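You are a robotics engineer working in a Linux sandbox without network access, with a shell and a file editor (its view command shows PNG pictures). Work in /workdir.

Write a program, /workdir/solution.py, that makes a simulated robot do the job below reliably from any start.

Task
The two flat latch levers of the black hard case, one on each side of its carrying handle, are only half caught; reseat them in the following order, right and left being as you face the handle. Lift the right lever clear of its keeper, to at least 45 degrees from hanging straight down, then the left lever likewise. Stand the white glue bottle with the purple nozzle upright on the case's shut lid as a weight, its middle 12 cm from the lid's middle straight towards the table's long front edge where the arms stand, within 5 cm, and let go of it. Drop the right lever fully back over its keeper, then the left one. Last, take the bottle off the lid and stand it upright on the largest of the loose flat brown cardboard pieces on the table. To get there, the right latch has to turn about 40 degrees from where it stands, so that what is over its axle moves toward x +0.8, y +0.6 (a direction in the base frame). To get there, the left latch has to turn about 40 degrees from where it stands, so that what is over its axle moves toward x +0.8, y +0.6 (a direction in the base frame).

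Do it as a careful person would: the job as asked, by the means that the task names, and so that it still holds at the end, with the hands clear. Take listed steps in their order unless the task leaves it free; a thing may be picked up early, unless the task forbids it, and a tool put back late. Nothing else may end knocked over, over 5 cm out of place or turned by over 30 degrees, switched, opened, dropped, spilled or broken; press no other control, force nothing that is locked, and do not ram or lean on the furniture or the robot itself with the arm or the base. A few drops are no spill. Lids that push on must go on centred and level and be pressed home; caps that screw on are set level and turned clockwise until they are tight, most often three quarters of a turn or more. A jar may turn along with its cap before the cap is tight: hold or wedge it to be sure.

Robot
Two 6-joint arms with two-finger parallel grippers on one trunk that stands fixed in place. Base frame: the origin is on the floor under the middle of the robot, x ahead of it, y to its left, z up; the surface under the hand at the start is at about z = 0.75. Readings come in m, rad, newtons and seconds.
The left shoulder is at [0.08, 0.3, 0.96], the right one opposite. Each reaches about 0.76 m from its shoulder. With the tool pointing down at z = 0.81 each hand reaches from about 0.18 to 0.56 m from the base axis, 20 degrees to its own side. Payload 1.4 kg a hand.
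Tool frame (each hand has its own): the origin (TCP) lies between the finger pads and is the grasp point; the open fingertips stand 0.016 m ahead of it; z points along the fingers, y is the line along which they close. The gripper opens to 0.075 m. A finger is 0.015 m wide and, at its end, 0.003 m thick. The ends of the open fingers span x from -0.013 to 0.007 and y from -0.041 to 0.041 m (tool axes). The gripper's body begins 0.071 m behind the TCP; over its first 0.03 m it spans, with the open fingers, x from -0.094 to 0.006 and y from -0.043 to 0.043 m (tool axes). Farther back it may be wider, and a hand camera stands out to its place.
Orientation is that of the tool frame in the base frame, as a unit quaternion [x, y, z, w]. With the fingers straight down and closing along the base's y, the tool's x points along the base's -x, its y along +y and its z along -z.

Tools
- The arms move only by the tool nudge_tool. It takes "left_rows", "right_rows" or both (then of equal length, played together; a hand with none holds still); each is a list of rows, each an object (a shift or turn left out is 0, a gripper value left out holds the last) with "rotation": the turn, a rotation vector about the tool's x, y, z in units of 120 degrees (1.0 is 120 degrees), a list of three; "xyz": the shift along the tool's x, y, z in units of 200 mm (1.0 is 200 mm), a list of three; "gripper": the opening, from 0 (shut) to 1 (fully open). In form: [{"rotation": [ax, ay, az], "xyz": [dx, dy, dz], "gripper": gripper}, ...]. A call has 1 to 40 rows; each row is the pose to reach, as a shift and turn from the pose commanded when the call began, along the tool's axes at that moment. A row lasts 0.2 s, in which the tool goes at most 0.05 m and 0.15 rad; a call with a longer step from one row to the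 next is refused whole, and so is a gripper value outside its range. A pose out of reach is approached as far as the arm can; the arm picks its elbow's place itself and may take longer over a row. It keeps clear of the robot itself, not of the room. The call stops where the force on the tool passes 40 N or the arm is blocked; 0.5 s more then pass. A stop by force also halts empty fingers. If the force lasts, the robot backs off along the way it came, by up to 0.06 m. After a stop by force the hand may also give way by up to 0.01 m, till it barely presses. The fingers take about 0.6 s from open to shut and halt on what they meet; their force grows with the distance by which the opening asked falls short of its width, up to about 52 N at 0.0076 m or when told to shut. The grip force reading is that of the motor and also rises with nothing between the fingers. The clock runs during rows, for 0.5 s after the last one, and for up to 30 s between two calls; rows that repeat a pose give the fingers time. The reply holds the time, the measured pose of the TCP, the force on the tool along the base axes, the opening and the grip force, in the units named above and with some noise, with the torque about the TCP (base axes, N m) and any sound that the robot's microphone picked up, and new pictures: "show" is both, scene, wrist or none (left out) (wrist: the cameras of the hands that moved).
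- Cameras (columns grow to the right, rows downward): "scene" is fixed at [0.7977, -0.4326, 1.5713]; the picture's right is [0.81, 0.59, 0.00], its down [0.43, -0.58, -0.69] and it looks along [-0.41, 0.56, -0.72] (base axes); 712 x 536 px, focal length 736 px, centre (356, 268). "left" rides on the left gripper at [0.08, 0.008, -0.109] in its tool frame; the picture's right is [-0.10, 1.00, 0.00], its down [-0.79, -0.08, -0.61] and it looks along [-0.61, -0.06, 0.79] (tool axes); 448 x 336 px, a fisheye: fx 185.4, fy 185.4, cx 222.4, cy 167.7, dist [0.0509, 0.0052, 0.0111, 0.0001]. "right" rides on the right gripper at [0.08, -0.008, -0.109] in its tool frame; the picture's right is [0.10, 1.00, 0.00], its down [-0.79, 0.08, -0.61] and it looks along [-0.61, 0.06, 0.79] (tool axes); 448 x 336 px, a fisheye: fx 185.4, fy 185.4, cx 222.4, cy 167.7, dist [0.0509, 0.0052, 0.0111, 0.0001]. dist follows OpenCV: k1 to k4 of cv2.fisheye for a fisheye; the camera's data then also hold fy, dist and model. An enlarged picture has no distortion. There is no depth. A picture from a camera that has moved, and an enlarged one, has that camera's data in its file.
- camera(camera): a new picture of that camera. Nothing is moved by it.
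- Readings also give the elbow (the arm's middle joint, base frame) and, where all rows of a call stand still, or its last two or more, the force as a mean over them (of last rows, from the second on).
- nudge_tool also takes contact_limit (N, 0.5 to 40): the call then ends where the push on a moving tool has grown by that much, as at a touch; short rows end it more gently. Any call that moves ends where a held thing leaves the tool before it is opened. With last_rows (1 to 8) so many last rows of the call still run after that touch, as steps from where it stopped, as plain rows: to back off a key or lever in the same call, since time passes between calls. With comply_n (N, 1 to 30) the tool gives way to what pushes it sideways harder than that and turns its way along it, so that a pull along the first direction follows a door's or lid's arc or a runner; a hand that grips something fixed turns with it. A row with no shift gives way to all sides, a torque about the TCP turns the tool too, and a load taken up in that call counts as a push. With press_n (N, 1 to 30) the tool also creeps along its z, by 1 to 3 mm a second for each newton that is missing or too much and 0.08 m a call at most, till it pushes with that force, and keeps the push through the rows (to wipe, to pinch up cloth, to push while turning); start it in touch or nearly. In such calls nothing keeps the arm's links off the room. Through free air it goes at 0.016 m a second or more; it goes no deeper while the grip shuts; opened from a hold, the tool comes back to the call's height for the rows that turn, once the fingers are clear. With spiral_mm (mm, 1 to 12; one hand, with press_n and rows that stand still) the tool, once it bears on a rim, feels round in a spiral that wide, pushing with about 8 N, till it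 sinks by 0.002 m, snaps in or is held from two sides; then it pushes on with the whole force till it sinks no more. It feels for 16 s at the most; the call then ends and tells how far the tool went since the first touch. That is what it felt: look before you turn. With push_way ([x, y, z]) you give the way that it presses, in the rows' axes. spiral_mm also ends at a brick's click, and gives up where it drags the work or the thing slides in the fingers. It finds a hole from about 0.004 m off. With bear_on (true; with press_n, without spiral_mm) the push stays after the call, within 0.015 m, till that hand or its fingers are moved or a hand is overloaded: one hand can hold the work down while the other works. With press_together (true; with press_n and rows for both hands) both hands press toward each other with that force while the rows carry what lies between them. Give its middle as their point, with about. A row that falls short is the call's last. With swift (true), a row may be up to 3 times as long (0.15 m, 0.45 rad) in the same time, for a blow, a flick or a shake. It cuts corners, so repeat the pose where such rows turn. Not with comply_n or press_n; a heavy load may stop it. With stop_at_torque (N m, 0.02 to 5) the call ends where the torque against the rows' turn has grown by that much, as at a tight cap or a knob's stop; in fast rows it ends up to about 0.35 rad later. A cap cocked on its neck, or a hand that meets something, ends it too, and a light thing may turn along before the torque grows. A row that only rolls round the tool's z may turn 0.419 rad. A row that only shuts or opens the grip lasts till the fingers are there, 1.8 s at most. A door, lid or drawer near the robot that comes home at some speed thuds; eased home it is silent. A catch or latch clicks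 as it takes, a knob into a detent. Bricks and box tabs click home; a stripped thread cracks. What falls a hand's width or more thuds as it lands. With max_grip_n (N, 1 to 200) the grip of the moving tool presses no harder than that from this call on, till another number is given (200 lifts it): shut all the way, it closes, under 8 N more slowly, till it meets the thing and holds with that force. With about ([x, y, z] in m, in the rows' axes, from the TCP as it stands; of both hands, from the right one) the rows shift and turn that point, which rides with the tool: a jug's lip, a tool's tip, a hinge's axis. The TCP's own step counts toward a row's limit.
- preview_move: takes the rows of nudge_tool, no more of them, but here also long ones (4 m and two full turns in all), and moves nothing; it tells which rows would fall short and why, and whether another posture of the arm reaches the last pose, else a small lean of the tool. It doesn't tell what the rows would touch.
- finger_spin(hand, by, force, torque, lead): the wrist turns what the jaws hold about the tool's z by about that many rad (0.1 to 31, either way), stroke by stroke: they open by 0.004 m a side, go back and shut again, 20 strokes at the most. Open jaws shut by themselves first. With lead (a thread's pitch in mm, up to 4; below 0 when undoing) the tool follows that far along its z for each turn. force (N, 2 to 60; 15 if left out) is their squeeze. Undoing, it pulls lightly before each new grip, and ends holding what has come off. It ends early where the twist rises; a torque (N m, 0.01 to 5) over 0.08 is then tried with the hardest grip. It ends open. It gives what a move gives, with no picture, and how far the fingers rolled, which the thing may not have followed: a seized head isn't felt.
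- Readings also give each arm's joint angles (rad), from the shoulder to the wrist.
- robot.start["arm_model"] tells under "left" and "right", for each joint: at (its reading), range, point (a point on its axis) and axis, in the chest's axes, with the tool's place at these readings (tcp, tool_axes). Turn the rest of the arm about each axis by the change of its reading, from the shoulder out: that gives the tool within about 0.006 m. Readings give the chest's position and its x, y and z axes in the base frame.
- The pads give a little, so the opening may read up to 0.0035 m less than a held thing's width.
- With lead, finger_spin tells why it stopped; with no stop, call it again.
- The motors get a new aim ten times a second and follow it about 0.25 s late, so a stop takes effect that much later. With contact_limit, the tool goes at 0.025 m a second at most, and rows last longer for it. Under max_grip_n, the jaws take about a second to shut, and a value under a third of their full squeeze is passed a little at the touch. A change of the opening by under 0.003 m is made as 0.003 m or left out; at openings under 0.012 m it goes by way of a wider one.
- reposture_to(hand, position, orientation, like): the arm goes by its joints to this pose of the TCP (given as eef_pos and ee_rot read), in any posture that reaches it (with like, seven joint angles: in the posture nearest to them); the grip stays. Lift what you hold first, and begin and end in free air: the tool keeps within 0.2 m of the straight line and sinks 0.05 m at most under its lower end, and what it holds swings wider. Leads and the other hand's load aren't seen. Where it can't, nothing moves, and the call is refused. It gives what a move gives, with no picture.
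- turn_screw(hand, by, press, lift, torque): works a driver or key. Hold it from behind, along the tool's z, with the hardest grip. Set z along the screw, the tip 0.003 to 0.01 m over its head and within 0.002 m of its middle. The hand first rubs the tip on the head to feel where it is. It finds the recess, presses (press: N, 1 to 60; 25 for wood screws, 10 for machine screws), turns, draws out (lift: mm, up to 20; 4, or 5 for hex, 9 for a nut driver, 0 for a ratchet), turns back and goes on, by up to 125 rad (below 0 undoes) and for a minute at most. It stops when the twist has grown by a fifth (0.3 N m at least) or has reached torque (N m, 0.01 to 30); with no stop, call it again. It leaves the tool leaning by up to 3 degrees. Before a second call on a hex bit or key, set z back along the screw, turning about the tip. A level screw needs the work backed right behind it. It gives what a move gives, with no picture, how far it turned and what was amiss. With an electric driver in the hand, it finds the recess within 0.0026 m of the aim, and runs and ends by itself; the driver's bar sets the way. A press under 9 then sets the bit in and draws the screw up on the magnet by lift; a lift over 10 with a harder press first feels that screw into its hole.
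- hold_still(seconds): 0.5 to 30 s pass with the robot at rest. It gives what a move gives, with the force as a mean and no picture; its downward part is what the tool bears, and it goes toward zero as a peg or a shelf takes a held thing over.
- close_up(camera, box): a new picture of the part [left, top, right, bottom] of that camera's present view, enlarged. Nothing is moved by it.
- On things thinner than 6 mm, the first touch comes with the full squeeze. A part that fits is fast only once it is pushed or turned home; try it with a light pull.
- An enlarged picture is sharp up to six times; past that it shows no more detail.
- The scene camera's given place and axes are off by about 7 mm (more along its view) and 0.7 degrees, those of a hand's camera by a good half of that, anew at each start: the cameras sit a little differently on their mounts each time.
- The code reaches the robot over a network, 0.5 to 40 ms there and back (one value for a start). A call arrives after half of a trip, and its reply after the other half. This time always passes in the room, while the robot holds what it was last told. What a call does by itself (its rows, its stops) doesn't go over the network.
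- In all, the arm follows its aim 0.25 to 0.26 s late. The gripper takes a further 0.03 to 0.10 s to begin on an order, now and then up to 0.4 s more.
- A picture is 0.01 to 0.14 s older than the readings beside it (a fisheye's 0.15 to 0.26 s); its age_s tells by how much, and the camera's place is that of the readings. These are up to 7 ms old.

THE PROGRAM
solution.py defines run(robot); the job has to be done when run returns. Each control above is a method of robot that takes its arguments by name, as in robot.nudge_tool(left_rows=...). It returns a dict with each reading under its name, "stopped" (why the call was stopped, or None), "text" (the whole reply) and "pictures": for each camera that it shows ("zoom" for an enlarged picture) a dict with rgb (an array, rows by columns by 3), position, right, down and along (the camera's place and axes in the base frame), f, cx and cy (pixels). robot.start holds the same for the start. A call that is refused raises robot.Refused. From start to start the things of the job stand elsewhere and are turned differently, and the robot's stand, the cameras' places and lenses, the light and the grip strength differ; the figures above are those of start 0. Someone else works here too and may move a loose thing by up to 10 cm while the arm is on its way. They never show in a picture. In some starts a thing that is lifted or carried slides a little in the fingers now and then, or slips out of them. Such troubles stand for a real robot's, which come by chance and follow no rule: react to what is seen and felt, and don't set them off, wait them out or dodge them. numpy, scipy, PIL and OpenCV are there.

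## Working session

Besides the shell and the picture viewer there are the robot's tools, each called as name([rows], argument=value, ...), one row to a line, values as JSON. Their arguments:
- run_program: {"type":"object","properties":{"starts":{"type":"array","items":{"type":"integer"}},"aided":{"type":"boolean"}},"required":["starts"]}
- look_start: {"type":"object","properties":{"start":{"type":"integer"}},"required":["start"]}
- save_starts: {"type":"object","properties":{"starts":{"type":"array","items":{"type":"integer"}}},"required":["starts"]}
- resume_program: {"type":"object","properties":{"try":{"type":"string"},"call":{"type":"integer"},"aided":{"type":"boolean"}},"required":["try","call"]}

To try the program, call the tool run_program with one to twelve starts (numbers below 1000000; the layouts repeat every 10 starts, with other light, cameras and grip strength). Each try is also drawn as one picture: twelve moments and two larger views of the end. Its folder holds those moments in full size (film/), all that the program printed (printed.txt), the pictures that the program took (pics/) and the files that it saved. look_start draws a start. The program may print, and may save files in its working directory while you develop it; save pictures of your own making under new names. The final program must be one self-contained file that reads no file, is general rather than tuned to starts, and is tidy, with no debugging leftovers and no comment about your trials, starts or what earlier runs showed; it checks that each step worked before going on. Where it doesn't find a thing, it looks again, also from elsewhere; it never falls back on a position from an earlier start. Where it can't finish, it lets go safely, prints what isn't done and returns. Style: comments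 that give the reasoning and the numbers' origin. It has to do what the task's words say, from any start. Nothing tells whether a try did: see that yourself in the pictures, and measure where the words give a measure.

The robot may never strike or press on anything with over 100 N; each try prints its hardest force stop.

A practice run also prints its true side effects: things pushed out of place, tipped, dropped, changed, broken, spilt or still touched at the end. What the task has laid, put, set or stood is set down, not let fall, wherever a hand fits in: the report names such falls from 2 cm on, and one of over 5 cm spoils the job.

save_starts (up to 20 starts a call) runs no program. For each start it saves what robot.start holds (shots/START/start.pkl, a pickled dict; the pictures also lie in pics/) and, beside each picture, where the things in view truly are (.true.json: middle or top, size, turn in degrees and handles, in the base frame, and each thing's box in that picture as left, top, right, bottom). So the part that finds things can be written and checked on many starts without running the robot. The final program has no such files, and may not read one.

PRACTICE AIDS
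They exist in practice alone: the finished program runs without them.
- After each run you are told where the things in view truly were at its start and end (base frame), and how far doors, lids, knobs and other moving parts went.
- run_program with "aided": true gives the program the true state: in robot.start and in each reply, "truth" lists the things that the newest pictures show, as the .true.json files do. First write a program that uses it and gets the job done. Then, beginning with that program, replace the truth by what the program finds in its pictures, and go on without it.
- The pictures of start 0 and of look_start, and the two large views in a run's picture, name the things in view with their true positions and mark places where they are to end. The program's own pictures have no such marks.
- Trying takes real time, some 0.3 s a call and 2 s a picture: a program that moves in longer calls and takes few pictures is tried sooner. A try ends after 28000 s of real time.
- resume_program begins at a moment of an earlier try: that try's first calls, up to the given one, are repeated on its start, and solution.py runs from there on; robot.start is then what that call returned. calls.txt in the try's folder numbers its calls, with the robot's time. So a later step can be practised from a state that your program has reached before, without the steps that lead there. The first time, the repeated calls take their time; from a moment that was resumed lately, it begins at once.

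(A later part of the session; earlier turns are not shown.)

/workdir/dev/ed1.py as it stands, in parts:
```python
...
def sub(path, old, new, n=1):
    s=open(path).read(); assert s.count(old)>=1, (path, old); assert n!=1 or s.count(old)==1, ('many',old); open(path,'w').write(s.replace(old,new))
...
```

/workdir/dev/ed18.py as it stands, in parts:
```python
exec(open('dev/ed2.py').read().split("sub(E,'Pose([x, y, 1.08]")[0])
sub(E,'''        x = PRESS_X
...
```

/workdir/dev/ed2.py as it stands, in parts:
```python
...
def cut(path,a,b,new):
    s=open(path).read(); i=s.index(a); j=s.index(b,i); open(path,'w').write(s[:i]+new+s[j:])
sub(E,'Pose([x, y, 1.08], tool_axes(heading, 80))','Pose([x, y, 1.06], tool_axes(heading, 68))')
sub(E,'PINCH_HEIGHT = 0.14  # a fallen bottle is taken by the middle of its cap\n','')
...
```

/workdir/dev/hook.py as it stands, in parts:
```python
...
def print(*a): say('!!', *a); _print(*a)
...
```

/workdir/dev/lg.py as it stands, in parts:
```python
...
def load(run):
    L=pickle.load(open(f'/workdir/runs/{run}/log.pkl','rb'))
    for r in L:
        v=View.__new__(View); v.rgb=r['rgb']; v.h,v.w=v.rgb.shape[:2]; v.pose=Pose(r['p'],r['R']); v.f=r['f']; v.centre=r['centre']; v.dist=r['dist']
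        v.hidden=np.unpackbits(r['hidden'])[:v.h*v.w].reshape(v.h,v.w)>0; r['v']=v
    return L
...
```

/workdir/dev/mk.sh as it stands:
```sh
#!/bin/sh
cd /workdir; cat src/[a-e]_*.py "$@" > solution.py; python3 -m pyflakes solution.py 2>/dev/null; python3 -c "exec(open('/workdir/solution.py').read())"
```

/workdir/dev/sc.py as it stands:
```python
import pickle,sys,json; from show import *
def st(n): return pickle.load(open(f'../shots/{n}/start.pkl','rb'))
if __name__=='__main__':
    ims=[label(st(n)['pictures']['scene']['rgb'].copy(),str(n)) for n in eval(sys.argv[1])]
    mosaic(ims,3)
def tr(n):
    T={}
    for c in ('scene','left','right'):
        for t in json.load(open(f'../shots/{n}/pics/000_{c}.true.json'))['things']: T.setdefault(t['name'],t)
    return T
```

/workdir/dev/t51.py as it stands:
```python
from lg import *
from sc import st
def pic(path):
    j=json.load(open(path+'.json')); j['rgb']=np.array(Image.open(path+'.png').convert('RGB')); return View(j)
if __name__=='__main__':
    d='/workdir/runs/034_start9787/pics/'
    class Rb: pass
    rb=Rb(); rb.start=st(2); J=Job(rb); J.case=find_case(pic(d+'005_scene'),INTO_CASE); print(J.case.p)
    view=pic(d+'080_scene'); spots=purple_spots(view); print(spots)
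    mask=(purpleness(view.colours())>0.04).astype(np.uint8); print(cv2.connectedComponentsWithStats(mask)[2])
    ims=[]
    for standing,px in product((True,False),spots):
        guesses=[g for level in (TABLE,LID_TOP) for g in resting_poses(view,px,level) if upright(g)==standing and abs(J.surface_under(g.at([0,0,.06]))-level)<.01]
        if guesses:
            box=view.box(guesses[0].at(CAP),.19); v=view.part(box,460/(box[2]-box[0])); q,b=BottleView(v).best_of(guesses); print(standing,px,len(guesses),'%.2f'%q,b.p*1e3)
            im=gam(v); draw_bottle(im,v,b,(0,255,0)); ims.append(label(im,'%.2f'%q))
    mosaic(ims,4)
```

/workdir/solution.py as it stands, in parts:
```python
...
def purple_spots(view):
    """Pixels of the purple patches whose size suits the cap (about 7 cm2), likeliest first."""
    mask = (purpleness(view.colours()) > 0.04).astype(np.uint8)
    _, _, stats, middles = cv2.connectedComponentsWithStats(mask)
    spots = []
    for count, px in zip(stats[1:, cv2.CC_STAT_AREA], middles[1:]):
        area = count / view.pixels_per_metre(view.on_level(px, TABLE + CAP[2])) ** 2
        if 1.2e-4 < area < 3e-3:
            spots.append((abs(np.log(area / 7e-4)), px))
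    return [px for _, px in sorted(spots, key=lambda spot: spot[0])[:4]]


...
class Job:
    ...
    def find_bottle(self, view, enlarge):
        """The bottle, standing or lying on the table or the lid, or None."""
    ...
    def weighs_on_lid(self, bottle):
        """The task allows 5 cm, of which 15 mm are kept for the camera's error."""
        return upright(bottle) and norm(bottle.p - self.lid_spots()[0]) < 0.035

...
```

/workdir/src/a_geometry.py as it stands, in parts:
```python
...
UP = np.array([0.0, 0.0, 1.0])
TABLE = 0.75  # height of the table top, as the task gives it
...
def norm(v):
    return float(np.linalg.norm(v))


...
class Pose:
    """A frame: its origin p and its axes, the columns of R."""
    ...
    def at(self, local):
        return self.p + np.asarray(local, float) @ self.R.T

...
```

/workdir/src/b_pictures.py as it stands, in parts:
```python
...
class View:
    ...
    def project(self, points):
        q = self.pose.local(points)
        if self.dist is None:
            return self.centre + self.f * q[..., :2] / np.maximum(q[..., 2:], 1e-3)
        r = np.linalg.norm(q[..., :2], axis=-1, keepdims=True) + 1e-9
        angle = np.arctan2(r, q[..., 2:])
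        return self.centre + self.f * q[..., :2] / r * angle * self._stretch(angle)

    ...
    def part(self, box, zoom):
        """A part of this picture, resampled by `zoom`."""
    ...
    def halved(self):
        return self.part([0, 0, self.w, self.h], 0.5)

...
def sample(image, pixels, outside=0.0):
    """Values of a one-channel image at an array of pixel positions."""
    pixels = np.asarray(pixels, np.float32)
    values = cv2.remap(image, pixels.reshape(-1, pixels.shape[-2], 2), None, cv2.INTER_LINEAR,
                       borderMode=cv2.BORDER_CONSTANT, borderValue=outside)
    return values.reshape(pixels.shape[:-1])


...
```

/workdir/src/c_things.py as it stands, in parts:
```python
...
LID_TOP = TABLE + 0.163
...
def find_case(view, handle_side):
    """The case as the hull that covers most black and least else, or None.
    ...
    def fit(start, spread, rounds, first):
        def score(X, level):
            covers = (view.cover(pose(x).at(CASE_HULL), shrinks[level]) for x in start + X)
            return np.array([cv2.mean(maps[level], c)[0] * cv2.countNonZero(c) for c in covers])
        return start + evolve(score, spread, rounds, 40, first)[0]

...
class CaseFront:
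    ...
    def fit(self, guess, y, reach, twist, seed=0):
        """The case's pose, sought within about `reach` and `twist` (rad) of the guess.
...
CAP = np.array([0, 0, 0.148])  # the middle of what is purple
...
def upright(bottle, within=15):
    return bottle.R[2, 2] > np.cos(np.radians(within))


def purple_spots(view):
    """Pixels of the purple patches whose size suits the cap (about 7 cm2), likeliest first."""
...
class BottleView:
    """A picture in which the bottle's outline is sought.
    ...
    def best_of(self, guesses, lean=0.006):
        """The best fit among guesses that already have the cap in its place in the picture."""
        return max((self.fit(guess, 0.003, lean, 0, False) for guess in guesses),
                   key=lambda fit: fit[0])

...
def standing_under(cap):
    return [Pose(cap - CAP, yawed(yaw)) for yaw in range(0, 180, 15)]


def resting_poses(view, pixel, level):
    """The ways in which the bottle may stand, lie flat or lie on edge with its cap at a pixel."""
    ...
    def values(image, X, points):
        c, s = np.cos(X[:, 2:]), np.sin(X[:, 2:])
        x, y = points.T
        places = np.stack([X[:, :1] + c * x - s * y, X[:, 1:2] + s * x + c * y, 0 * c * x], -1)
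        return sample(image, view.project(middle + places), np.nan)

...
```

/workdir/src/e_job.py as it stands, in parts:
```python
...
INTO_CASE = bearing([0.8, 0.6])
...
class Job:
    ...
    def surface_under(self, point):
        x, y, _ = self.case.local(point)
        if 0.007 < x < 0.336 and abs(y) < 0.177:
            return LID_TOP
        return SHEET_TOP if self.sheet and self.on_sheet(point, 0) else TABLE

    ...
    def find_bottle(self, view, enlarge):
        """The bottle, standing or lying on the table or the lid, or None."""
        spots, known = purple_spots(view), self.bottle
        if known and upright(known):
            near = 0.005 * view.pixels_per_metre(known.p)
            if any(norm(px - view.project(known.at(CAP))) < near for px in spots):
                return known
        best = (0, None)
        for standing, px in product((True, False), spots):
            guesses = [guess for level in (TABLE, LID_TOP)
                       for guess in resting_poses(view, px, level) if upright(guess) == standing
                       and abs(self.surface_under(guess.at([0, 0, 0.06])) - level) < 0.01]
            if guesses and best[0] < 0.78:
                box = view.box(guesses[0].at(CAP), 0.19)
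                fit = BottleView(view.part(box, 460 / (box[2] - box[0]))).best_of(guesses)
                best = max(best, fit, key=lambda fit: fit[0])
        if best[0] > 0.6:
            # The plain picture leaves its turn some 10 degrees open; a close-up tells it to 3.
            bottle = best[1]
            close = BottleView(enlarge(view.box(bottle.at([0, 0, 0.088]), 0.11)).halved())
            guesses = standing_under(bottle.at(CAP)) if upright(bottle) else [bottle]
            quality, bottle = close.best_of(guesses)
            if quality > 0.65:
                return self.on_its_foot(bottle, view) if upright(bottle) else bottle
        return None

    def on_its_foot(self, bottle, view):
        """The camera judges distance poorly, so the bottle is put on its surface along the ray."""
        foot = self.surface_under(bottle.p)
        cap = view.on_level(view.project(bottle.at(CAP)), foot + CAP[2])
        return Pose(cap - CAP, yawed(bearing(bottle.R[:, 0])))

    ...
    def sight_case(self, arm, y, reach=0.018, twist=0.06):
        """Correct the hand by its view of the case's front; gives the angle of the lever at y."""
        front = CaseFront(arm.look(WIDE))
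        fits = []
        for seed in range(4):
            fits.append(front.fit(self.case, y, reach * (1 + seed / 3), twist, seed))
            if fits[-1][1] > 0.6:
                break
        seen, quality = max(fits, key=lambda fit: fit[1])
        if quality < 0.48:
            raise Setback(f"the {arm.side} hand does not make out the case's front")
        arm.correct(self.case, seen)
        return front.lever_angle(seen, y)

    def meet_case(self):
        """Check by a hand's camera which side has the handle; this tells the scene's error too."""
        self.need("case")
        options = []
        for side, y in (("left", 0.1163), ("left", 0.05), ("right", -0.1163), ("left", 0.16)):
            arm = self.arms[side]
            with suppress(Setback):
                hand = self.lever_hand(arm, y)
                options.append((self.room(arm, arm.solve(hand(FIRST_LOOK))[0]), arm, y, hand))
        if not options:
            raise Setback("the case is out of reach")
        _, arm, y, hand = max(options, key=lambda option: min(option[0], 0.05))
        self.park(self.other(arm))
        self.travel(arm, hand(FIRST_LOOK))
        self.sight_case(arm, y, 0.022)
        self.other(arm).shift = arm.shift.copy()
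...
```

```bash
cd /workdir; cat src/d_arm.py src/a_geometry.py
```

```text
# ---------------------------------------------------------------- the arms

OPEN = 0.075
# The widest box of a hand camera's picture that enlarges well; it holds the fingers and what
# lies before them.
WIDE = [104, 30, 344, 270]
# A finger's outermost corner in the hand camera's view, in tool axes, and how far that lies
# outside the pad's face.
FINGERTIP = np.array([0.006, 0, 0.0155])
FINGERTIP_OUT = 0.0022
# How far each joint stops short of its aim for friction (rad), and its stiffness (N m / rad),
# from comparing readings with commands. The third entry is no joint.
FRICTION = np.array([3, 11, 0, 8, 6, 8, 5.5]) * 1e-3
STIFFNESS = np.array([80, 80, 80, 15, 15, 15])
# Balls (x, y, z, radius, in tool axes) round the gripper's body, the wrist and the camera on its
# stalk, and round one finger with y counted from its pad.
HAND_BALLS = np.array([
    (-0.02, 0, -0.088, 0.03), (-0.065, 0, -0.088, 0.03), (-0.0435, 0, -0.125, 0.035),
    (-0.0435, 0, -0.165, 0.04), (-0.09, 0, -0.166, 0.045),
    (0.08, 0, -0.109, 0.018), (0.045, 0, -0.135, 0.012), (0.01, 0, -0.16, 0.012)])
FINGER_BALLS = np.array([(0, 0.002, 0.008, 0.01), (-0.015, 0.007, -0.025, 0.018),
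                         (-0.028, 0.011, -0.06, 0.025)])
LINK_RADIUS = 0.042
# Corners of what the gripper's body and one finger cover in the hand camera's picture.
BODY_CORNERS = np.array(list(product((-0.094, 0.008), (-0.052, 0.052), (-0.069, -0.1))))
FINGER_CORNERS = np.array([*product((0.006, -0.004), (0, 0.003), [0.016]),
                           *product((0.007, -0.06), (0, 0.022), [-0.07]),
                           (0.007, 0.022, -0.052), (-0.055, 0, -0.05)])
# The beam that carries both arms, with the margin that the robot itself keeps from it.
BEAM = ((-0.15, -0.45, 0.6), (0.17, 0.45, 0.87))


class Joints:
    """An arm's kinematics, from the robot's own arm model."""
    MOVING = [0, 1, 3, 4, 5, 6]

    def __init__(self, start, side):
        model = start["arm_model"][side]
        chest = Pose(start["chest position"], np.array(start["chest axes"]).T)
        self.zero, self.range = np.array(model["at"]), np.array(model["range"])
        self.points, self.axes = chest.at(model["point"]), np.array(model["axis"]) @ chest.R.T
        self.tool = chest @ Pose(model["tcp"], squared_up(np.array(model["tool_axes"]).T))

    def forward(self, q):
        """The tool's pose, and a point and the direction of each joint's axis."""
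        link = Pose(np.zeros(3), np.eye(3))
        points, axes = [], []
        for j in self.MOVING:
            points.append(link.at(self.points[j]))
            axes.append(link.R @ unit(self.axes[j]))
            R = turn(axes[-1] * (q[j] - self.zero[j]))
            link = Pose(points[-1] - R @ points[-1], R) @ link
        return link @ self.tool, np.array(points), np.array(axes)

    def inverse(self, goal, seed=None):
        """Joint angles for a pose, and by how much they miss it (a radian counts as 0.2 m)."""
        if seed is None:
            seed = self.zero.copy()
            seed[0] = -np.radians(bearing(goal.p - self.points[0]))
            seed[4] = 0.2
        q = np.array(seed, float)
        for _ in range(40):
            tool, points, axes = self.forward(q)
            error = np.r_[goal.p - tool.p, 0.2 * turn_vector(goal.R @ tool.R.T)]
            if norm(error) < 1e-4:
                break
            J = np.vstack([np.cross(axes, tool.p - points).T, 0.2 * axes.T])
            step = J.T @ np.linalg.solve(J @ J.T + 2e-4 * np.eye(6), error)
            q[self.MOVING] += step * min(1, 0.4 / np.abs(step).max())
            q = np.clip(q, *self.range.T)
        return q, norm(error)

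    def slack(self, q):
        """How far (rad) the joints are from their stops, and the elbow from being straight."""
        to_stops = np.minimum(q - self.range[:, 0], self.range[:, 1] - q)[self.MOVING]
        return min(to_stops.min(), q[3] - 0.45)


class Arm:
    """One arm. Its poses are meant as the cameras see them: reading plus `shift` and `twist`."""

    def __init__(self, robot, side):
        self.robot, self.side, self.state = robot, side, robot.start
        self.joints = Joints(robot.start, side)
        self.shift, self.twist = np.zeros(3), np.eye(3)
        self.mount = np.zeros(3)  # how far the camera sits from its given place, in tool axes
        self.aim, self.aim_known = self.reading(), False
        x, y = (int(c) for c in View(robot.start["pictures"][side]).project(self.aim.at(FINGERTIP)))
        self.fingertip_box = [x - 80, y - 60, x + 80, y + 100]
        self.clicked = False  # whether a latch was heard since this was last cleared
        self.load = None  # the bottle's pose in the tool frame while it is held
        # Raised and swung outward, the arm hides nothing from the scene camera.
        outward = 1 if side == "left" else -1
        self.rest = Pose([0.24, 0.5 * outward, 1.0], tool_axes(52 * outward, 70))

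    # -- where it is

    def reading(self):
        quaternion = self.state[self.side + "_ee_rot"]
        return Pose(self.state[self.side + "_eef_pos"], Rotation.from_quat(quaternion).as_matrix())

    def corrected(self, reading):
        return Pose(reading.p + self.shift, reading.R @ self.twist)

    def pose(self):
        return self.corrected(self.reading())

    def width(self):
        return self.state[self.side + "_width"]

    def angles(self):
        return self.joints.inverse(self.reading(), self.state[self.side + "_joint angles"])[0]

    def solve(self, goal, seed=None):
        return self.joints.inverse(Pose(goal.p - self.shift, goal.R @ self.twist.T), seed)

    def reaches(self, goal, seed=None, spare=0.1):
        """Joint angles that reach a pose with some slack (rad) to spare, or None."""
        q, miss = self.solve(goal, seed)
        return q if miss < MM and self.joints.slack(q) > spare else None

    def balls(self, q, width=OPEN):
        """Centres and radii of balls that hold the hand and both links at these angles."""
        tool, points, _ = self.joints.forward(q)
        finger = FINGER_BALLS + [0, width / 2, 0, 0]
        hand = np.vstack([HAND_BALLS, finger, finger * [1, -1, 1, 1]])
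        t = np.linspace(0, 1, 6)[:, None]
        links = np.vstack([points[k] + (points[k + 1] - points[k]) * t for k in (1, 2)])
        return (np.vstack([self.corrected(tool).at(hand[:, :3]), links + self.shift]),
                np.r_[hand[:, 3], np.full(len(links), LINK_RADIUS)])

    def room_to_beam(self, q):
        tool = self.joints.forward(q)[0]
        return room_to_box(tool.at(HAND_BALLS[:, :3]), HAND_BALLS[:, 3], BEAM)

    def raised(self, q, z, inward):
        """Joint angles with the hand lifted to the height z, tipped only as the wrist demands."""
        hand = self.corrected(self.joints.forward(q)[0])
        out = unit((hand.p - self.joints.points[0]) * [1, 1, 0])
        for nearer, tip in product((0, 0.05, 0.1), (0, 0.2, -0.2, 0.4, -0.4, 0.6)):
            goal = Pose(np.r_[hand.p[:2], z] - out * (inward + nearer),
                        turn(np.cross(UP, out) * tip) @ hand.R)
            lifted, miss = self.solve(goal, q)
            if miss < MM and self.joints.slack(lifted) > min(0.05, self.joints.slack(q) - 0.01):
                return lifted
        return q

    def correct(self, known, seen):
        """The hand's camera saw at `seen` what is known to be at `known`."""
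        reading, true = self.reading(), known @ seen.inverse() @ self.pose()
        self.shift, self.twist = true.p - reading.p, reading.R.T @ true.R

    # -- moving

    def anchor(self, reading):
        """Go to a pose in free air by an absolute order.

        Rows count from the pose last commanded, which no reading tells; after this it is known.
        """
        self.state = self.robot.reposture_to(
            hand=self.side, position=reading.p.tolist(),
            orientation=Rotation.from_matrix(reading.R).as_quat().tolist(),
            like=self.state[self.side + "_joint angles"])
        self.aim, self.aim_known = reading, True
        self._check_stop()

    def _check_stop(self):
        # Both a stop and a pose out of reach move the commanded pose to where the hand got.
        if self.state["stopped"] or self.fell_short():
            self.aim, self.aim_known = self.reading(), False
        if self.state["stopped"]:
            raise Setback(self.state["stopped"].split(";")[0])

    def fell_short(self):
        return "out of reach" in self.state["text"]

    def play(self, aims, width=None, **options):
        """Command these poses in turn, within nudge_tool's limits for rows and calls."""
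        poses = [self.aim]
        for aim in aims:
            poses += poses[-1].steps_to(aim, 0.045, 0.14)
        for first in range(1, len(poses), 40):
            batch = poses[first:first + 40]
            rows = [{"xyz": (self.aim.local(pose.p) / 0.2).tolist(),
                     "rotation": (turn_vector(self.aim.R.T @ pose.R) / np.radians(120)).tolist()}
                    for pose in batch]
            if width is not None:
                rows[0]["gripper"] = min(width / OPEN, 1.0)
            self.state = self.robot.nudge_tool(**{self.side + "_rows": rows}, **options)
            self.aim = batch[-1]
            self.clicked |= any(line.startswith("heard") and "click" in line
                                for line in self.state["text"].splitlines())
            self._check_stop()

    def follow(self, path, push=None, trim=0, **options):
        """Go through these joint angles, pushing with `push` (N; one force, or one for each step).

        The joints are soft, so each is aimed past its goal by what friction and the push take.
        Without a push given, the way has to be free, and a held bottle's weight is borne.
        """
        touching = push is not None
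        if not touching:
            push = UP * BOTTLE_WEIGHT * (self.load is not None)
        last, lead, aims = self.angles(), np.zeros(7), []
        for q, force in zip(path, np.resize(push, (len(path), 3))):
            moving = np.abs(q - last) > 0.002
            lead, last = np.where(moving, np.sign(q - last), lead), np.where(moving, q, last)
            tool, points, axes = self.joints.forward(q)
            aim = q + lead * FRICTION
            aim[Joints.MOVING] += np.cross(axes, tool.p - points) @ force / STIFFNESS
            aim = np.clip(aim, *self.joints.range.T)
            aims.append(self.joints.forward(aim)[0].moved(trim))
        try:
            self.play(aims, **options)
        except Setback as stop:
            # Being blocked by what it is meant to push on only ends that push.
            if not (touching and "blocked" in str(stop)):
                raise

    def path(self, poses):
        """Joint angles for these poses, as far as the arm can follow them."""
        path = [self.angles()]
        for pose in poses:
            q, miss = self.solve(pose, path[-1])
            if miss > 0.005 or np.abs(q - path[-1]).max() > 0.6:
                break
            path.append(q)
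        return path[1:] or path

    def line(self, goal, step=0.02, **options):
        self.follow(self.path(self.pose().steps_to(goal, step, 0.08)), **options)

    def settle(self, goal, tries=3, **options):
        """Go straight to a pose, and again until the hand is within 2 mm of it.

        What is left over is added to the aim only by small amounts, as it may be due to a touch.
        """
        trim = np.zeros(3)
        for _ in range(tries):
            self.line(goal, trim=trim, **options)
            left = goal.p - self.pose().p
            if norm(left) < 0.002:
                break
            trim = trim + 0.7 * np.clip(left, -0.004, 0.004)

    def jaws(self, width, force=30):
        self.play([self.aim], width=width, max_grip_n=force)
        return self.width()

    # -- looking

    def look(self, box=None):
        if box is None:
            view = View(self.robot.camera(camera=self.side)["pictures"][self.side])
        else:
            view = View(self.robot.close_up(camera=self.side, box=box)["pictures"]["zoom"])
        tool = self.pose()
        view.pose = tool @ (self.reading().inverse() @ view.pose).moved(self.mount)
        finger = FINGER_CORNERS + [0, self.width() / 2, 0]
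        for part in (BODY_CORNERS, finger, finger * [1, -1, 1]):
            # Points between the corners too, as the fisheye bends straight edges.
            points = np.array([part[:, None] * t + part * (1 - t) for t in (0.25, 0.5)])
            view.hidden |= view.cover(tool.at(points.reshape(-1, 3))) > 0
        view.hidden = grown(view.hidden, 3)
        return view

    def find_mount(self):
        """Find the camera's true place on the hand from both fingertips, seen against the table.

        If something lies behind a fingertip in the picture, the hand rises a little to look again.
        """
        for rise in (0, 0.03, 0.03, 0.03):
            if rise:
                self.anchor(self.reading().moved(rise * UP))
            offset = fingertip_offset(self.look(self.fingertip_box), self.pose(), self.width())
            if offset is not None:
                self.mount = self.mount + offset
                return
        print(f"The {self.side} camera's place could not be checked; the given one is used.")


def fingertip_offset(view, tool, width):
    """The shift of the camera (tool axes) that puts both fingertips where they are, or None."""
    rgb = view.colours()
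    half = width / 2 + FINGERTIP_OUT
    size = int(view.f * 0.1)  # 14 mm at the fingertips' distance
    tips = []
    for side in (-1, 1):
        px = view.project(tool.at(FINGERTIP + [0, side * half, 0]))
        left, top = (max(0, int(c) - size) for c in px)
        window = rgb[top:top + 3 * size, left:left + 2 * size]
        # The fingers come in from below, greyer and darker than the table beyond them.
        table = np.log(window[..., 0] + 10) + 2 * warmth(window)
        finger = table < (np.median(table[:size // 2]) + np.percentile(table, 8)) / 2
        count, labels = cv2.connectedComponents(finger.astype(np.uint8))
        if not labels[-1].any():
            return None
        ys, xs = np.nonzero(labels == np.bincount(labels[-1], minlength=count)[1:].argmax() + 1)
        tips.append([left + xs[ys <= ys.min() + 2].mean(), top + ys.min() - 0.5])
    a, b = view.rays(tips) @ tool.R
    apart = np.array([0, 2 * half, 0])
    to_a, to_b = np.linalg.lstsq(np.column_stack([-a, b]), apart, rcond=None)[0]
    offset = FINGERTIP - (to_a * a + to_b * b) / 2 - tool.local(view.pose.p)
    # A mount is off by about 4 mm, and more along its view; both tips lie on the closing line.
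    return offset if norm(offset) < 0.022 and norm(to_b * b - to_a * a - apart) < 0.002 else None


"""Reseat the two latches of the hard case, with the glue bottle as a weight on its lid.

The scene camera finds the case, the bottle and the cardboard sheet. It is off by up to 3 cm
and the hands by some millimetres and degrees, so before every touch the hand's own camera
sights the thing again and the hand's reading is corrected until both agree.

Each lever is pinched by its side edges and raised along its arc, and later stroked shut with
the closed fingertips. The left hand carries the bottle, as only it reaches the lid's middle.
Lengths are in metres and angles in degrees, except in tables marked as millimetres.
"""
from contextlib import suppress
from itertools import product

import cv2
import numpy as np
from scipy.spatial.transform import Rotation

MM = 1e-3
UP = np.array([0.0, 0.0, 1.0])
TABLE = 0.75  # height of the table top, as the task gives it


class Setback(Exception):
    """A step did not go as it should; it can be tried again from a safe pose."""


# ---------------------------------------------------------------- geometry

def norm(v):
    return float(np.linalg.norm(v))


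def unit(v):
    return np.asarray(v, float) / norm(v)


def turn(vector):
    """Rotation matrix of a rotation vector (rad)."""
    return cv2.Rodrigues(np.asarray(vector, float))[0]


def turn_vector(R):
    return Rotation.from_matrix(R).as_rotvec()


def yawed(degrees):
    return turn(UP * np.radians(degrees))


def bearing(v):
    return float(np.degrees(np.arctan2(v[1], v[0])))


def ring(radius, count):
    """Points spread evenly on a level circle round the origin."""
    return radius * np.array([yawed(360 * k / count)[:, 0] for k in range(count)])


def squared_up(M):
    """The rotation nearest to a matrix whose entries were rounded."""
    u, _, vt = np.linalg.svd(M)
    return u @ vt


def onto(a, b):
    """The shortest rotation that takes the unit vector a to b."""
    axis = np.cross(a, b)
    return turn(axis / (norm(axis) + 1e-12) * np.arctan2(norm(axis), a @ b))


def tool_axes(heading, pitch):
    """Fingers pointing along `heading` and `pitch` below level, closing horizontally."""
    s, c = np.sin(np.radians(pitch)), np.cos(np.radians(pitch))
    return yawed(heading) @ np.array([[-s, 0, c], [0, 1, 0], [-c, 0, -s]])


def room_to_box(centres, radii, box):
    """The least distance of some balls from a box, given by its lowest and highest corner."""
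    return (np.linalg.norm(centres - np.clip(centres, *box), axis=1) - radii).min()


def ease(t):
    t = np.clip(t, 0, 1)
    return t * t * (3 - 2 * t)


class Pose:
    """A frame: its origin p and its axes, the columns of R."""

    def __init__(self, p, R):
        self.p, self.R = np.asarray(p, float), R

    def at(self, local):
        return self.p + np.asarray(local, float) @ self.R.T

    def local(self, point):
        return (np.asarray(point, float) - self.p) @ self.R

    def moved(self, by):
        return Pose(self.p + by, self.R)

    def ahead(self, distance):
        return self.moved(self.R[:, 2] * distance)

    def inverse(self):
        return Pose(-self.p @ self.R, self.R.T)

    def __matmul__(self, other):
        return Pose(self.at(other.p), self.R @ other.R)

    def steps_to(self, goal, step, angle):
        """Poses on the straight way to `goal`, at most `step` and `angle` (rad) apart."""
        w = turn_vector(goal.R @ self.R.T)
        n = int(np.ceil(max(1, norm(goal.p - self.p) / step, norm(w) / angle)))
        return [Pose(self.p + (goal.p - self.p) * k / n, turn(w * k / n) @ self.R)
                for k in range(1, n + 1)]
```

```bash
cd /workdir; cat > dev/ed19.py <<'EOF'
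exec(open('dev/ed2.py').read().split("sub(E,'Pose([x, y, 1.08]")[0])
cut(E,'        best = (0, None)\n        for standing, px in product','    def on_its_foot','''        fits = []
        for standing, px in product((True, False), spots):
            if all(quality < 0.78 for quality, _ in fits):
                fits += self.bottles_at(view, px, standing)
        # The plain picture leaves its turn some 10 degrees open; a close-up tells it to 3. It also
        # decides between doubtful fits, as the label's purple band can pass for a cap.
        best = (0.65, None)
        for quality, bottle in sorted(fits, key=lambda fit: -fit[0])[:3]:
            if quality > 0.6 and best[0] < 0.85:
                close = BottleView(enlarge(view.box(bottle.at([0, 0, 0.088]), 0.11)).halved())
                guesses = standing_under(bottle.at(CAP)) if upright(bottle) else [bottle]
                best = max(best, close.best_of(guesses), key=lambda fit: fit[0])
        bottle = best[1]
        return self.on_its_foot(bottle, view) if bottle and upright(bottle) else bottle

    def bottles_at(self, view, pixel, standing):
        """The best fit of a bottle with its cap at this pixel, for each surface it may rest on."""
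        for level in (TABLE, LID_TOP):
            guesses = [guess for guess in resting_poses(view, pixel, level)
                       if upright(guess) == standing
                       and abs(self.surface_under(guess.at([0, 0, 0.06])) - level) < 0.01]
            if guesses:
                box = view.box(guesses[0].at(CAP), 0.19)
                yield BottleView(view.part(box, 460 / (box[2] - box[0]))).best_of(guesses)

''')
EOF
sed -n 1,20p dev/ed2.py | cut -c1-200
```

```text
exec(open('dev/ed1.py').read().split("C='src")[0])
C='src/c_things.py'; E='src/e_job.py'
def cut(path,a,b,new):
    s=open(path).read(); i=s.index(a); j=s.index(b,i); open(path,'w').write(s[:i]+new+s[j:])
sub(E,'Pose([x, y, 1.08], tool_axes(heading, 80))','Pose([x, y, 1.06], tool_axes(heading, 68))')
sub(E,'PINCH_HEIGHT = 0.14  # a fallen bottle is taken by the middle of its cap\n','')
sub(E,'''class Job:
''','''def grip_on_cap(bottle, dip, roll, lean):
    """The hand's pose on a lying bottle's cap, its fingers at the angle `dip` to the bottle.

    The pads, whose middle is 3 mm off the TCP, sit 2 mm over the cap's middle to miss the
    shoulders, and the fingertips stay 8 mm off the table.
    """
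    axis = bottle.R[:, 2]
    R = turn(axis * np.radians(lean)) @ tool_axes(bearing(-axis), dip) @ yawed(roll)
    return Pose(bottle.at([0, 0, 0.144]) - R @ [-0.003, 0, 0.004], R)


class Job:
''')
```

```bash
cd /workdir; cp -r src dev/src_bak7; python3 dev/ed19.py; sed -n 120,160p src/e_job.py; ls runs/034_start9787/pics | tail -40 | grep png | tr '\n' ' '; cat runs/034_start9787/printed.txt; sed -n '78,100p' runs/034_start9787/calls.txt | cut -c1-160
```

```text
        return np.r_[point[:2], self.surface_under(point)]

    def find_bottle(self, view, enlarge):
        """The bottle, standing or lying on the table or the lid, or None."""
        spots, known = purple_spots(view), self.bottle
        if known and upright(known):
            near = 0.005 * view.pixels_per_metre(known.p)
            if any(norm(px - view.project(known.at(CAP))) < near for px in spots):
                return known
        fits = []
        for standing, px in product((True, False), spots):
            if all(quality < 0.78 for quality, _ in fits):
                fits += self.bottles_at(view, px, standing)
        # The plain picture leaves its turn some 10 degrees open; a close-up tells it to 3. It also
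        # decides between doubtful fits, as the label's purple band can pass for a cap.
        best = (0.65, None)
        for quality, bottle in sorted(fits, key=lambda fit: -fit[0])[:3]:
            if quality > 0.6 and best[0] < 0.85:
                close = BottleView(enlarge(view.box(bottle.at([0, 0, 0.088]), 0.11)).halved())
                guesses = standing_under(bottle.at(CAP)) if upright(bottle) else [bottle]
                best = max(best, close.best_of(guesses), key=lambda fit: fit[0])
        bottle = best[1]
        return self.on_its_foot(bottle, view) if bottle and upright(bottle) else bottle

    def bottles_at(self, view, pixel, standing):
        """The best fit of a bottle with its cap at this pixel, for each surface it may rest on."""
        for level in (TABLE, LID_TOP):
            guesses = [guess for guess in resting_poses(view, pixel, level)
                       if upright(guess) == standing
                       and abs(self.surface_under(guess.at([0, 0, 0.06])) - level) < 0.01]
            if guesses:
                box = view.box(guesses[0].at(CAP), 0.19)
                yield BottleView(view.part(box, 460 / (box[2] - box[0]))).best_of(guesses)

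    def on_its_foot(self, bottle, view):
        """The camera judges distance poorly, so the bottle is put on its surface along the ray."""
        foot = self.surface_under(bottle.p)
        cap = view.on_level(view.project(bottle.at(CAP)), foot + CAP[2])
        return Pose(cap - CAP, yawed(bearing(bottle.R[:, 0])))

    def need(self, name):
171_scene.png 172_zoom.png 173_scene.png 174_zoom.png 176_scene.png 177_zoom.png 179_left.png 184_scene.png 185_zoom.png 187_scene.png 188_zoom.png 189_scene.png 190_zoom.png 192_scene.png 193_zoom.png 195_left.png 200_scene.png 201_zoom.png 203_scene.png 204_zoom.png Setback in 'stand the bottle on the lid': the hand does not see the bottle where it was
Setback in 'stand the bottle on the lid': the hand does not see the bottle where it was
Setback in 'stand the bottle on the lid': the hand does not see the bottle where it was
Setback in 'stand the bottle on the lid': the hand does not see the bottle where it was
Setback in 'stand the bottle on the lid': the hand does not see the bottle where it was
Setback in 'stand the bottle on the lid': the hand does not see the bottle where it was
Setback in 'stand the bottle on the lid': the hand does not see the bottle where it was
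Not done: stand the bottle on the lid; drop the right lever; drop the left lever; stand the bottle on the cardboard
78 133.6 s camera
79 137.5 s close_up
80 142.7 s nudge_tool
81 142.7 s camera
82 147.4 s close_up
83 148.3 s camera
84 156.5 s close_up
85 163.4 s nudge_tool
86 163.4 s camera
87 170.8 s close_up
88 173.7 s nudge_tool
89 173.7 s camera
90 175.3 s nudge_tool
91 176.1 s nudge_tool
92 177.0 s nudge_tool
93 177.7 s nudge_tool
94 177.8 s camera
95 185.1 s close_up
96 190.6 s nudge_tool
97 190.6 s camera
98 197.9 s close_up
99 198.9 s camera
100 205.9 s close_up
```

```bash
cd /workdir; ls runs/*/log.pkl | wc -l; ls runs/*/log.pkl | sed 's/runs.//;s/.log.pkl//' | tr '\n' ' '; cd dev; python3 - <<'EOF'
from lg import *
L=load('033_start'+sorted(glob.glob('/workdir/runs/033_*'))[0].split('start')[1])
for r in L[:40]:
    if r['side']=='scene':
        print(r['v'].w,r['v'].h,r['time'],r['truth'].get('glue bottle'))
        
EOF
```

```text
79
003_start0 004_start2 005_start2 007_start2 008_start2 012_start2 013_start15 013_start21 013_start25 013_start6 014_start3 015_start3 016_start3 017_start0 017_start1 017_start2 017_start4 017_start5 017_start8 018_start0 019_start0 019_start5 019_start6 019_start7 019_start9 020_start2 020_start9 021_start2 021_start6 021_start7 022_start2 022_start6 022_start9 023_start10 023_start11 023_start12 023_start13 023_start14 023_start15 024_start16 024_start17 024_start18 024_start19 024_start20 024_start21 024_start22 024_start23 025_start2 025_start24 025_start27 025_start9 026_start1001 026_start101130 026_start2342 026_start30473 026_start4564 026_start55605 026_start6786 026_start70897 026_start8918 026_start91029 027_start11 027_start2 027_start5 028_start11 028_start2 028_start5 030_start311 032_start111 032_start311 032_start61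 032_start71 032_start81 032_start91 033_start12 033_start15 033_start19 033_start81 033_start91 712 536 2.6 {'name': 'glue bottle', 'centre': [0.478, -0.051, 0.837], 'size': [0.066, 0.042, 0.175], 'yaw': -91.0, 'tilt': 0, 'foot_top_z': [0.75, 0.925]}
712 536 2.6 {'name': 'glue bottle', 'centre': [0.478, -0.051, 0.837], 'size': [0.066, 0.042, 0.175], 'yaw': -91.0, 'tilt': 0, 'foot_top_z': [0.75, 0.925]}
712 536 17.4 {'name': 'glue bottle', 'centre': [0.478, -0.051, 0.837], 'size': [0.066, 0.042, 0.175], 'yaw': -91.0, 'tilt': 0, 'foot_top_z': [0.75, 0.925]}
712 536 23.3 {'name': 'glue bottle', 'centre': [0.478, -0.051, 0.837], 'size': [0.066, 0.042, 0.175], 'yaw': -91.0, 'tilt': 0, 'foot_top_z': [0.75, 0.925]}
712 536 47.1 {'name': 'glue bottle', 'centre': [0.478, -0.051, 0.837], 'size': [0.066, 0.042, 0.175], 'yaw': -91.0, 'tilt': 0, 'foot_top_z': [0.75, 0.925]}
712 536 52.3 {'name': 'glue bottle', 'centre': [0.478, -0.051, 0.837], 'size': [0.066, 0.042, 0.175], 'yaw': -91.0, 'tilt': 0, 'foot_top_z': [0.75, 0.925]}
712 536 69.0 {'name': 'glue bottle', 'centre': [0.478, -0.051, 0.837], 'size': [0.066, 0.042, 0.175], 'yaw': -91.0, 'tilt': 0, 'foot_top_z': [0.75, 0.925]}
712 536 77.5 {'name': 'glue bottle', 'centre': [0.478, -0.051, 0.837], 'size': [0.066, 0.042, 0.175], 'yaw': -91.0, 'tilt': 0, 'foot_top_z': [0.75, 0.925]}
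712 536 79.9 {'name': 'glue bottle', 'centre': [0.478, -0.051, 0.837], 'size': [0.066, 0.042, 0.175], 'yaw': -91.0, 'tilt': 0, 'foot_top_z': [0.75, 0.925]}
712 536 93.6 {'name': 'glue bottle', 'centre': [0.647, 0.137, 1.035], 'size': [0.066, 0.042, 0.175], 'yaw': -30.0, 'tilt': 2, 'foot_top_z': [0.946, 1.123]}
712 536 93.6 {'name': 'glue bottle', 'centre': [0.647, 0.137, 1.035], 'size': [0.066, 0.042, 0.175], 'yaw': -30.0, 'tilt': 2, 'foot_top_z': [0.946, 1.123]}
712 536 108.5 {'name': 'glue bottle', 'centre': [0.652, 0.141, 0.998], 'size': [0.066, 0.042, 0.175], 'yaw': -29.0, 'tilt': 0, 'foot_top_z': [0.91, 1.086]}
712 536 108.5 {'name': 'glue bottle', 'centre': [0.652, 0.141, 0.998], 'size': [0.066, 0.042, 0.175], 'yaw': -29.0, 'tilt': 0, 'foot_top_z': [0.91, 1.086]}
712 536 108.5 {'name': 'glue bottle', 'centre': [0.652, 0.141, 0.998], 'size': [0.066, 0.042, 0.175], 'yaw': -29.0, 'tilt': 0, 'foot_top_z': [0.91, 1.086]}
712 536 108.5 {'name': 'glue bottle', 'centre': [0.652, 0.141, 0.998], 'size': [0.066, 0.042, 0.175], 'yaw': -29.0, 'tilt': 0, 'foot_top_z': [0.91, 1.086]}
712 536 117.4 {'name': 'glue bottle', 'centre': [0.652, 0.141, 0.998], 'size': [0.066, 0.042, 0.175], 'yaw': -29.0, 'tilt': 0, 'foot_top_z': [0.91, 1.086]}
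712 536 140.3 {'name': 'glue bottle', 'centre': [0.652, 0.141, 0.997], 'size': [0.066, 0.042, 0.175], 'yaw': -29.0, 'tilt': 0, 'foot_top_z': [0.91, 1.085]}
712 536 148.3 {'name': 'glue bottle', 'centre': [0.652, 0.141, 0.997], 'size': [0.066, 0.042, 0.175], 'yaw': -29.0, 'tilt': 0, 'foot_top_z': [0.91, 1.085]}
712 536 153.9 {'name': 'glue bottle', 'centre': [0.652, 0.141, 0.997], 'size': [0.066, 0.042, 0.175], 'yaw': -29.0, 'tilt': 0, 'foot_top_z': [0.91, 1.085]}
712 536 169.9 {'name': 'glue bottle', 'centre': [0.652, 0.141, 0.997], 'size': [0.066, 0.042, 0.175], 'yaw': -29.0, 'tilt': 0, 'foot_top_z': [0.91, 1.085]}
712 536 176.8 {'name': 'glue bottle', 'centre': [0.652, 0.141, 0.997], 'size': [0.066, 0.042, 0.175], 'yaw': -29.0, 'tilt': 0, 'foot_top_z': [0.91, 1.085]}
712 536 178.0 {'name': 'glue bottle', 'centre': [0.652, 0.141, 0.997], 'size': [0.066, 0.042, 0.175], 'yaw': -29.0, 'tilt': 0, 'foot_top_z': [0.91, 1.085]}
712 536 189.6 {'name': 'glue bottle', 'centre': [0.65, 0.142, 0.998], 'size': [0.066, 0.042, 0.175], 'yaw': -26.0, 'tilt': 1, 'foot_top_z': [0.91, 1.086]}
```

```bash
cd /workdir/dev; cat > t52.py <<'EOF'
from lg import *
from sc import st
cv2.setNumThreads(1)
class Rb: pass
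rb=Rb(); rb.start=st(2)
runs=sorted(p.split('/')[-2] for p in glob.glob('/workdir/runs/*/log.pkl'))
runs=[r for r in runs if r>='017'][int(sys.argv[1])::2]
for run in runs:
    L=load(run); J=Job(rb); S=[(i,r) for i,r in enumerate(L) if r['side']=='scene' and r['v'].w==712 and r['v'].h==536 and r['f']<900]
    for i,r in S:
        J.case=find_case(r['v'],INTO_CASE)
        if J.case: break
    if not J.case: continue
    groups={}
    for i,r in S:
        b=r['truth'].get('glue bottle')
        if not b: continue
        z=b['foot_top_z'][0]
        if min(abs(z-.751),abs(z-.911))>.004: continue
        v=r['v']; c=np.array(b['centre'])
        hid=sample(v.hidden.astype(np.float32),v.project(c+np.outer(np.linspace(-.08,.08,9),UP))).mean()
        key=tuple(np.round(c/.02).astype(int))
        if hid<.01: groups.setdefault(key,(i,r))
    for i,r in groups.values():
        v=r['v']; b=r['truth']['glue bottle']; c=np.array(b['centre']); out=[]
        t=time.time()
        spots=purple_spots(v)
        for standing,px in product((True,False),spots):
            for q,B in J.bottles_at(v,px,standing):
                ok=norm(B.at([0,0,.0875])-c)<.04 and upright(B)==(b['tilt']<20)
                out.append((round(float(q),2),ok,standing))
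        T=max([q for q,ok,_ in out if ok],default=0); F=max([(q,s) for q,ok,s in out if not ok],default=(0,0))
        print(run,i,'z%.2f tilt %d'%(b['foot_top_z'][0],b['tilt']),'spots',len(spots),'true',T,'false',F,'%.1fs'%(time.time()-t),flush=True)
EOF
(OMP_NUM_THREADS=1 timeout 560 python3 t52.py 0 > /tmp/r0.txt 2>&1 &) ; OMP_NUM_THREADS=1 timeout 560 python3 t52.py 1 > /tmp/r1.txt 2>&1; sleep 5; cat /tmp/r0.txt /tmp/r1.txt | wc -l; cat /tmp/r0.txt /tmp/r1.txt | awk '{print $3,$5,$9,$11,$12}' | sort | head -200 | column -c 200
```

```text
204bash: column: command not found
```

```bash
cd /workdir/dev; head -3 /tmp/r0.txt; tail -1 /tmp/r0.txt /tmp/r1.txt; cat /tmp/r0.txt /tmp/r1.txt | python3 -c "
import sys,re,numpy as np
R=[]
for l in sys.stdin:
    m=re.match(r'(\S+) (\d+) z(\S+) tilt (\d+) spots (\d+) true (\S+) false \((\S+), (\w+)\)',l)
    if not m: print('??',l); continue
    R.append((m[1],int(m[2]),float(m[3]),int(m[4]),int(m[5]),float(m[6]),float(m[7]),m[8]))
for z in (.75,.91):
  for tilt in (0,1):
    S=[r for r in R if abs(r[2]-z)<.02 and (r[3]>20)==tilt]
    if S: print(z,tilt,len(S),'true',np.percentile([r[5] for r in S],[0,5,25,50,100]),'false',np.percentile([r[6] for r in S],[50,75,90,100]))
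for r in R:
    if r[5]<.8 or r[6]>.68: print(r)
"
```

```text
017_start0 2 z0.75 tilt 0 spots 2 true 1.02 false (0.52, False) 3.2s
017_start0 11 z0.75 tilt 0 spots 2 true 0.99 false (0.53, False) 3.2s
017_start0 29 z0.91 tilt 0 spots 4 true 1.03 false (0.54, False) 7.7s
0.75 0 142 true [0.74   0.8305 0.9425 1.     1.08  ] false [0.53  0.64  0.699 0.81 ]
0.75 1 13 true [0.    0.492 0.87  0.93  1.   ] false [0.5   0.52  0.584 0.62 ]
0.91 0 48 true [0.8    0.8735 0.95   1.005  1.1   ] false [0.57  0.63  0.683 0.75 ]
0.91 1 1 true [0.9 0.9 0.9 0.9 0.9] false [0.58 0.58 0.58 0.58]
('019_start7', 22, 0.91, 0, 3, 1.0, 0.69, 'False')
('019_start7', 40, 0.75, 0, 1, 1.08, 0.73, 'False')
('021_start2', 9, 0.75, 90, 1, 0.0, 0.37, 'False')
('023_start10', 22, 0.91, 0, 4, 1.04, 0.75, 'False')
('023_start12', 2, 0.75, 0, 1, 1.05, 0.71, 'False')
('023_start14', 2, 0.75, 0, 1, 1.08, 0.81, 'False')
('024_start16', 39, 0.75, 0, 2, 0.77, 0.55, 'False')
('024_start18', 21, 0.91, 0, 2, 0.98, 0.69, 'False')
('032_start311', 12, 0.75, 0, 2, 1.06, 0.69, 'False')
('032_start71', 29, 0.91, 0, 2, 1.06, 0.75, 'False')
('033_start15', 39, 0.75, 0, 1, 0.75, 0.55, 'False')
('033_start81', 2, 0.75, 0, 1, 1.03, 0.8, 'False')
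('017_start1', 2, 0.75, 0, 2, 1.03, 0.77, 'False')
('017_start1', 11, 0.75, 0, 2, 1.04, 0.76, 'False')
('017_start4', 21, 0.91, 0, 3, 1.02, 0.69, 'False')
('022_start9', 21, 0.75, 0, 2, 1.01, 0.75, 'False')
('023_start15', 39, 0.75, 0, 1, 0.74, 0.58, 'False')
('024_start19', 2, 0.75, 0, 1, 1.05, 0.69, 'False')
('024_start23', 39, 0.75, 0, 2, 1.0, 0.8, 'False')
('025_start24', 16, 0.75, 0, 1, 1.01, 0.75, 'False')
('026_start30473', 2, 0.75, 0, 2, 1.04, 0.76, 'False')
('032_start111', 2, 0.75, 0, 1, 1.07, 0.75, 'False')
('032_start111', 12, 0.75, 0, 1, 0.99, 0.79, 'False')
('032_start81', 2, 0.75, 0, 1, 1.03, 0.8, 'False')
('033_start12', 2, 0.75, 0, 1, 1.05, 0.71, 'False')
('033_start19', 2, 0.75, 0, 1, 1.05, 0.7, 'False')tail: option used in invalid context -- 1
```

```bash
cd /workdir/dev; cat /tmp/r0.txt /tmp/r1.txt | grep "True)" | sed 's/.*false (//' | sort -r | head -8 | tr '\n' ' '; echo; cat /tmp/r0.txt /tmp/r1.txt | grep -v "tilt [0-9] " | cut -c1-90; cd ..; for r in runs/03[23]*/trace.txt runs/026*/trace.txt; do grep -A1 "best_of" $r | grep -B1 "survey" | grep best_of | awk '{print $3}'; done | sort | awk '{a[NR]=$1} END{for(i=0;i<=20;i++) printf "%s ", a[int(1+(NR-1)*i/20)]; print NR}'
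```

```text
0.62, True) 2.4s 0.6, True) 2.6s 0.52, True) 3.8s 0.52, True) 2.8s 0.52, True) 2.4s 0.4, True) 2.4s 0.37, True) 3.3s 0.23, True) 2.2s 
017_start5 22 z0.91 tilt 90 spots 1 true 0.9 false (0.58, False) 1.7s
021_start2 9 z0.75 tilt 90 spots 1 true 0 false (0.37, False) 2.1s
021_start7 10 z0.75 tilt 90 spots 3 true 0.95 false (0.48, False) 3.4s
022_start6 10 z0.75 tilt 90 spots 2 true 0.98 false (0.23, True) 2.2s
025_start2 16 z0.75 tilt 90 spots 1 true 0.82 false (0.14, True) 1.2s
025_start2 35 z0.75 tilt 90 spots 2 true 1.0 false (0.37, True) 3.3s
020_start9 10 z0.75 tilt 90 spots 2 true 0.9 false (0.52, True) 2.8s
021_start6 9 z0.75 tilt 90 spots 2 true 0.93 false (0.4, True) 2.4s
021_start6 27 z0.75 tilt 90 spots 2 true 0.95 false (0.62, True) 2.4s
021_start6 43 z0.75 tilt 90 spots 2 true 0.92 false (0.52, True) 2.4s
022_start2 9 z0.75 tilt 90 spots 2 true 0.86 false (0.51, False) 2.8s
022_start9 33 z0.75 tilt 90 spots 2 true 0.94 false (0.5, False) 2.8s
025_start24 22 z0.75 tilt 90 spots 2 true 0.94 false (0.6, True) 2.6s
025_start9 10 z0.75 tilt 90 spots 2 true 0.87 false (0.5, False) 3.1s
0.30 0.42 0.54 0.80 0.92 0.94 0.96 0.97 0.98 1.00 1.01 1.02 1.03 1.04 1.04 1.05 1.06 1.06 1.06 1.07 1.08 86
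```

```bash
cd /workdir; cat > dev/ed20.py <<'EOF'
exec(open('dev/ed2.py').read().split("sub(E,'Pose([x, y, 1.08]")[0])
sub(E,'''        fits = []
        for standing, px in product((True, False), spots):
            if all(quality < 0.78 for quality, _ in fits):
''','''        # A wrong standing bottle scores under 0.65 and the right one over 0.72. A wrong lying one
        # can score as much, so those are tried last.
        fits = []
        for standing, px in product((True, False), spots):
            if all(quality < 0.7 for quality, _ in fits):
''')
sub(E,'''        # The plain picture leaves its turn some 10 degrees open; a close-up tells it to 3. It also
        # decides between doubtful fits, as the label's purple band can pass for a cap.
''','''        # The plain picture leaves its turn some 10 degrees open; a close-up tells it to 3. It also
        # decides between doubtful fits, as a right one scores over 0.9 there.
''')
sub(C,"key=lambda spot: spot[0])[:4]]","key=lambda spot: spot[0])[:6]]")
EOF
python3 dev/ed20.py; dev/mk.sh; awk 'length>100' solution.py; cd dev; cat > t53.py <<'EOF'
from t51 import *
d='/workdir/runs/034_start9787/pics/'
class Rb: pass
rb=Rb(); rb.start=st(2); J=Job(rb); J.case=find_case(pic(d+'005_scene'),INTO_CASE)
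for n in sorted(glob.glob(d+'*_scene.png'))[10:18]:
    view=pic(n[:-4]); J.bottle=None; t=time.time()
    b=J.find_bottle(view,lambda box:view.part(box,896/(box[2]-box[0])))
    print(n[-14:],b and (b.p*1e3,upright(b),J.weighs_on_lid(b)),'%.1f'%(time.time()-t))
EOF
python3 t53.py; python3 mock.py 40 1 | tail -5
```

```text
/080_scene.png (array([645. , 171.5, 913. ]), np.True_, True) 2.2
/082_scene.png (array([645.1, 171.4, 913. ]), np.True_, True) 2.3
/086_scene.png (array([645. , 171.5, 913. ]), np.True_, True) 2.3
/095_scene.png (array([645.2, 171.1, 913. ]), np.True_, True) 2.3
/099_scene.png (array([645.2, 171.1, 913. ]), np.True_, True) 2.3
/101_scene.png (array([645.1, 171.1, 913. ]), np.True_, True) 2.3
/105_scene.png (array([645.1, 171.3, 913. ]), np.True_, True) 2.2
/114_scene.png (array([645.1, 171.2, 913. ]), np.True_, True) 2.3
done 40 of 40 takes Counter({2: 24, 3: 16}) worst time 4
```

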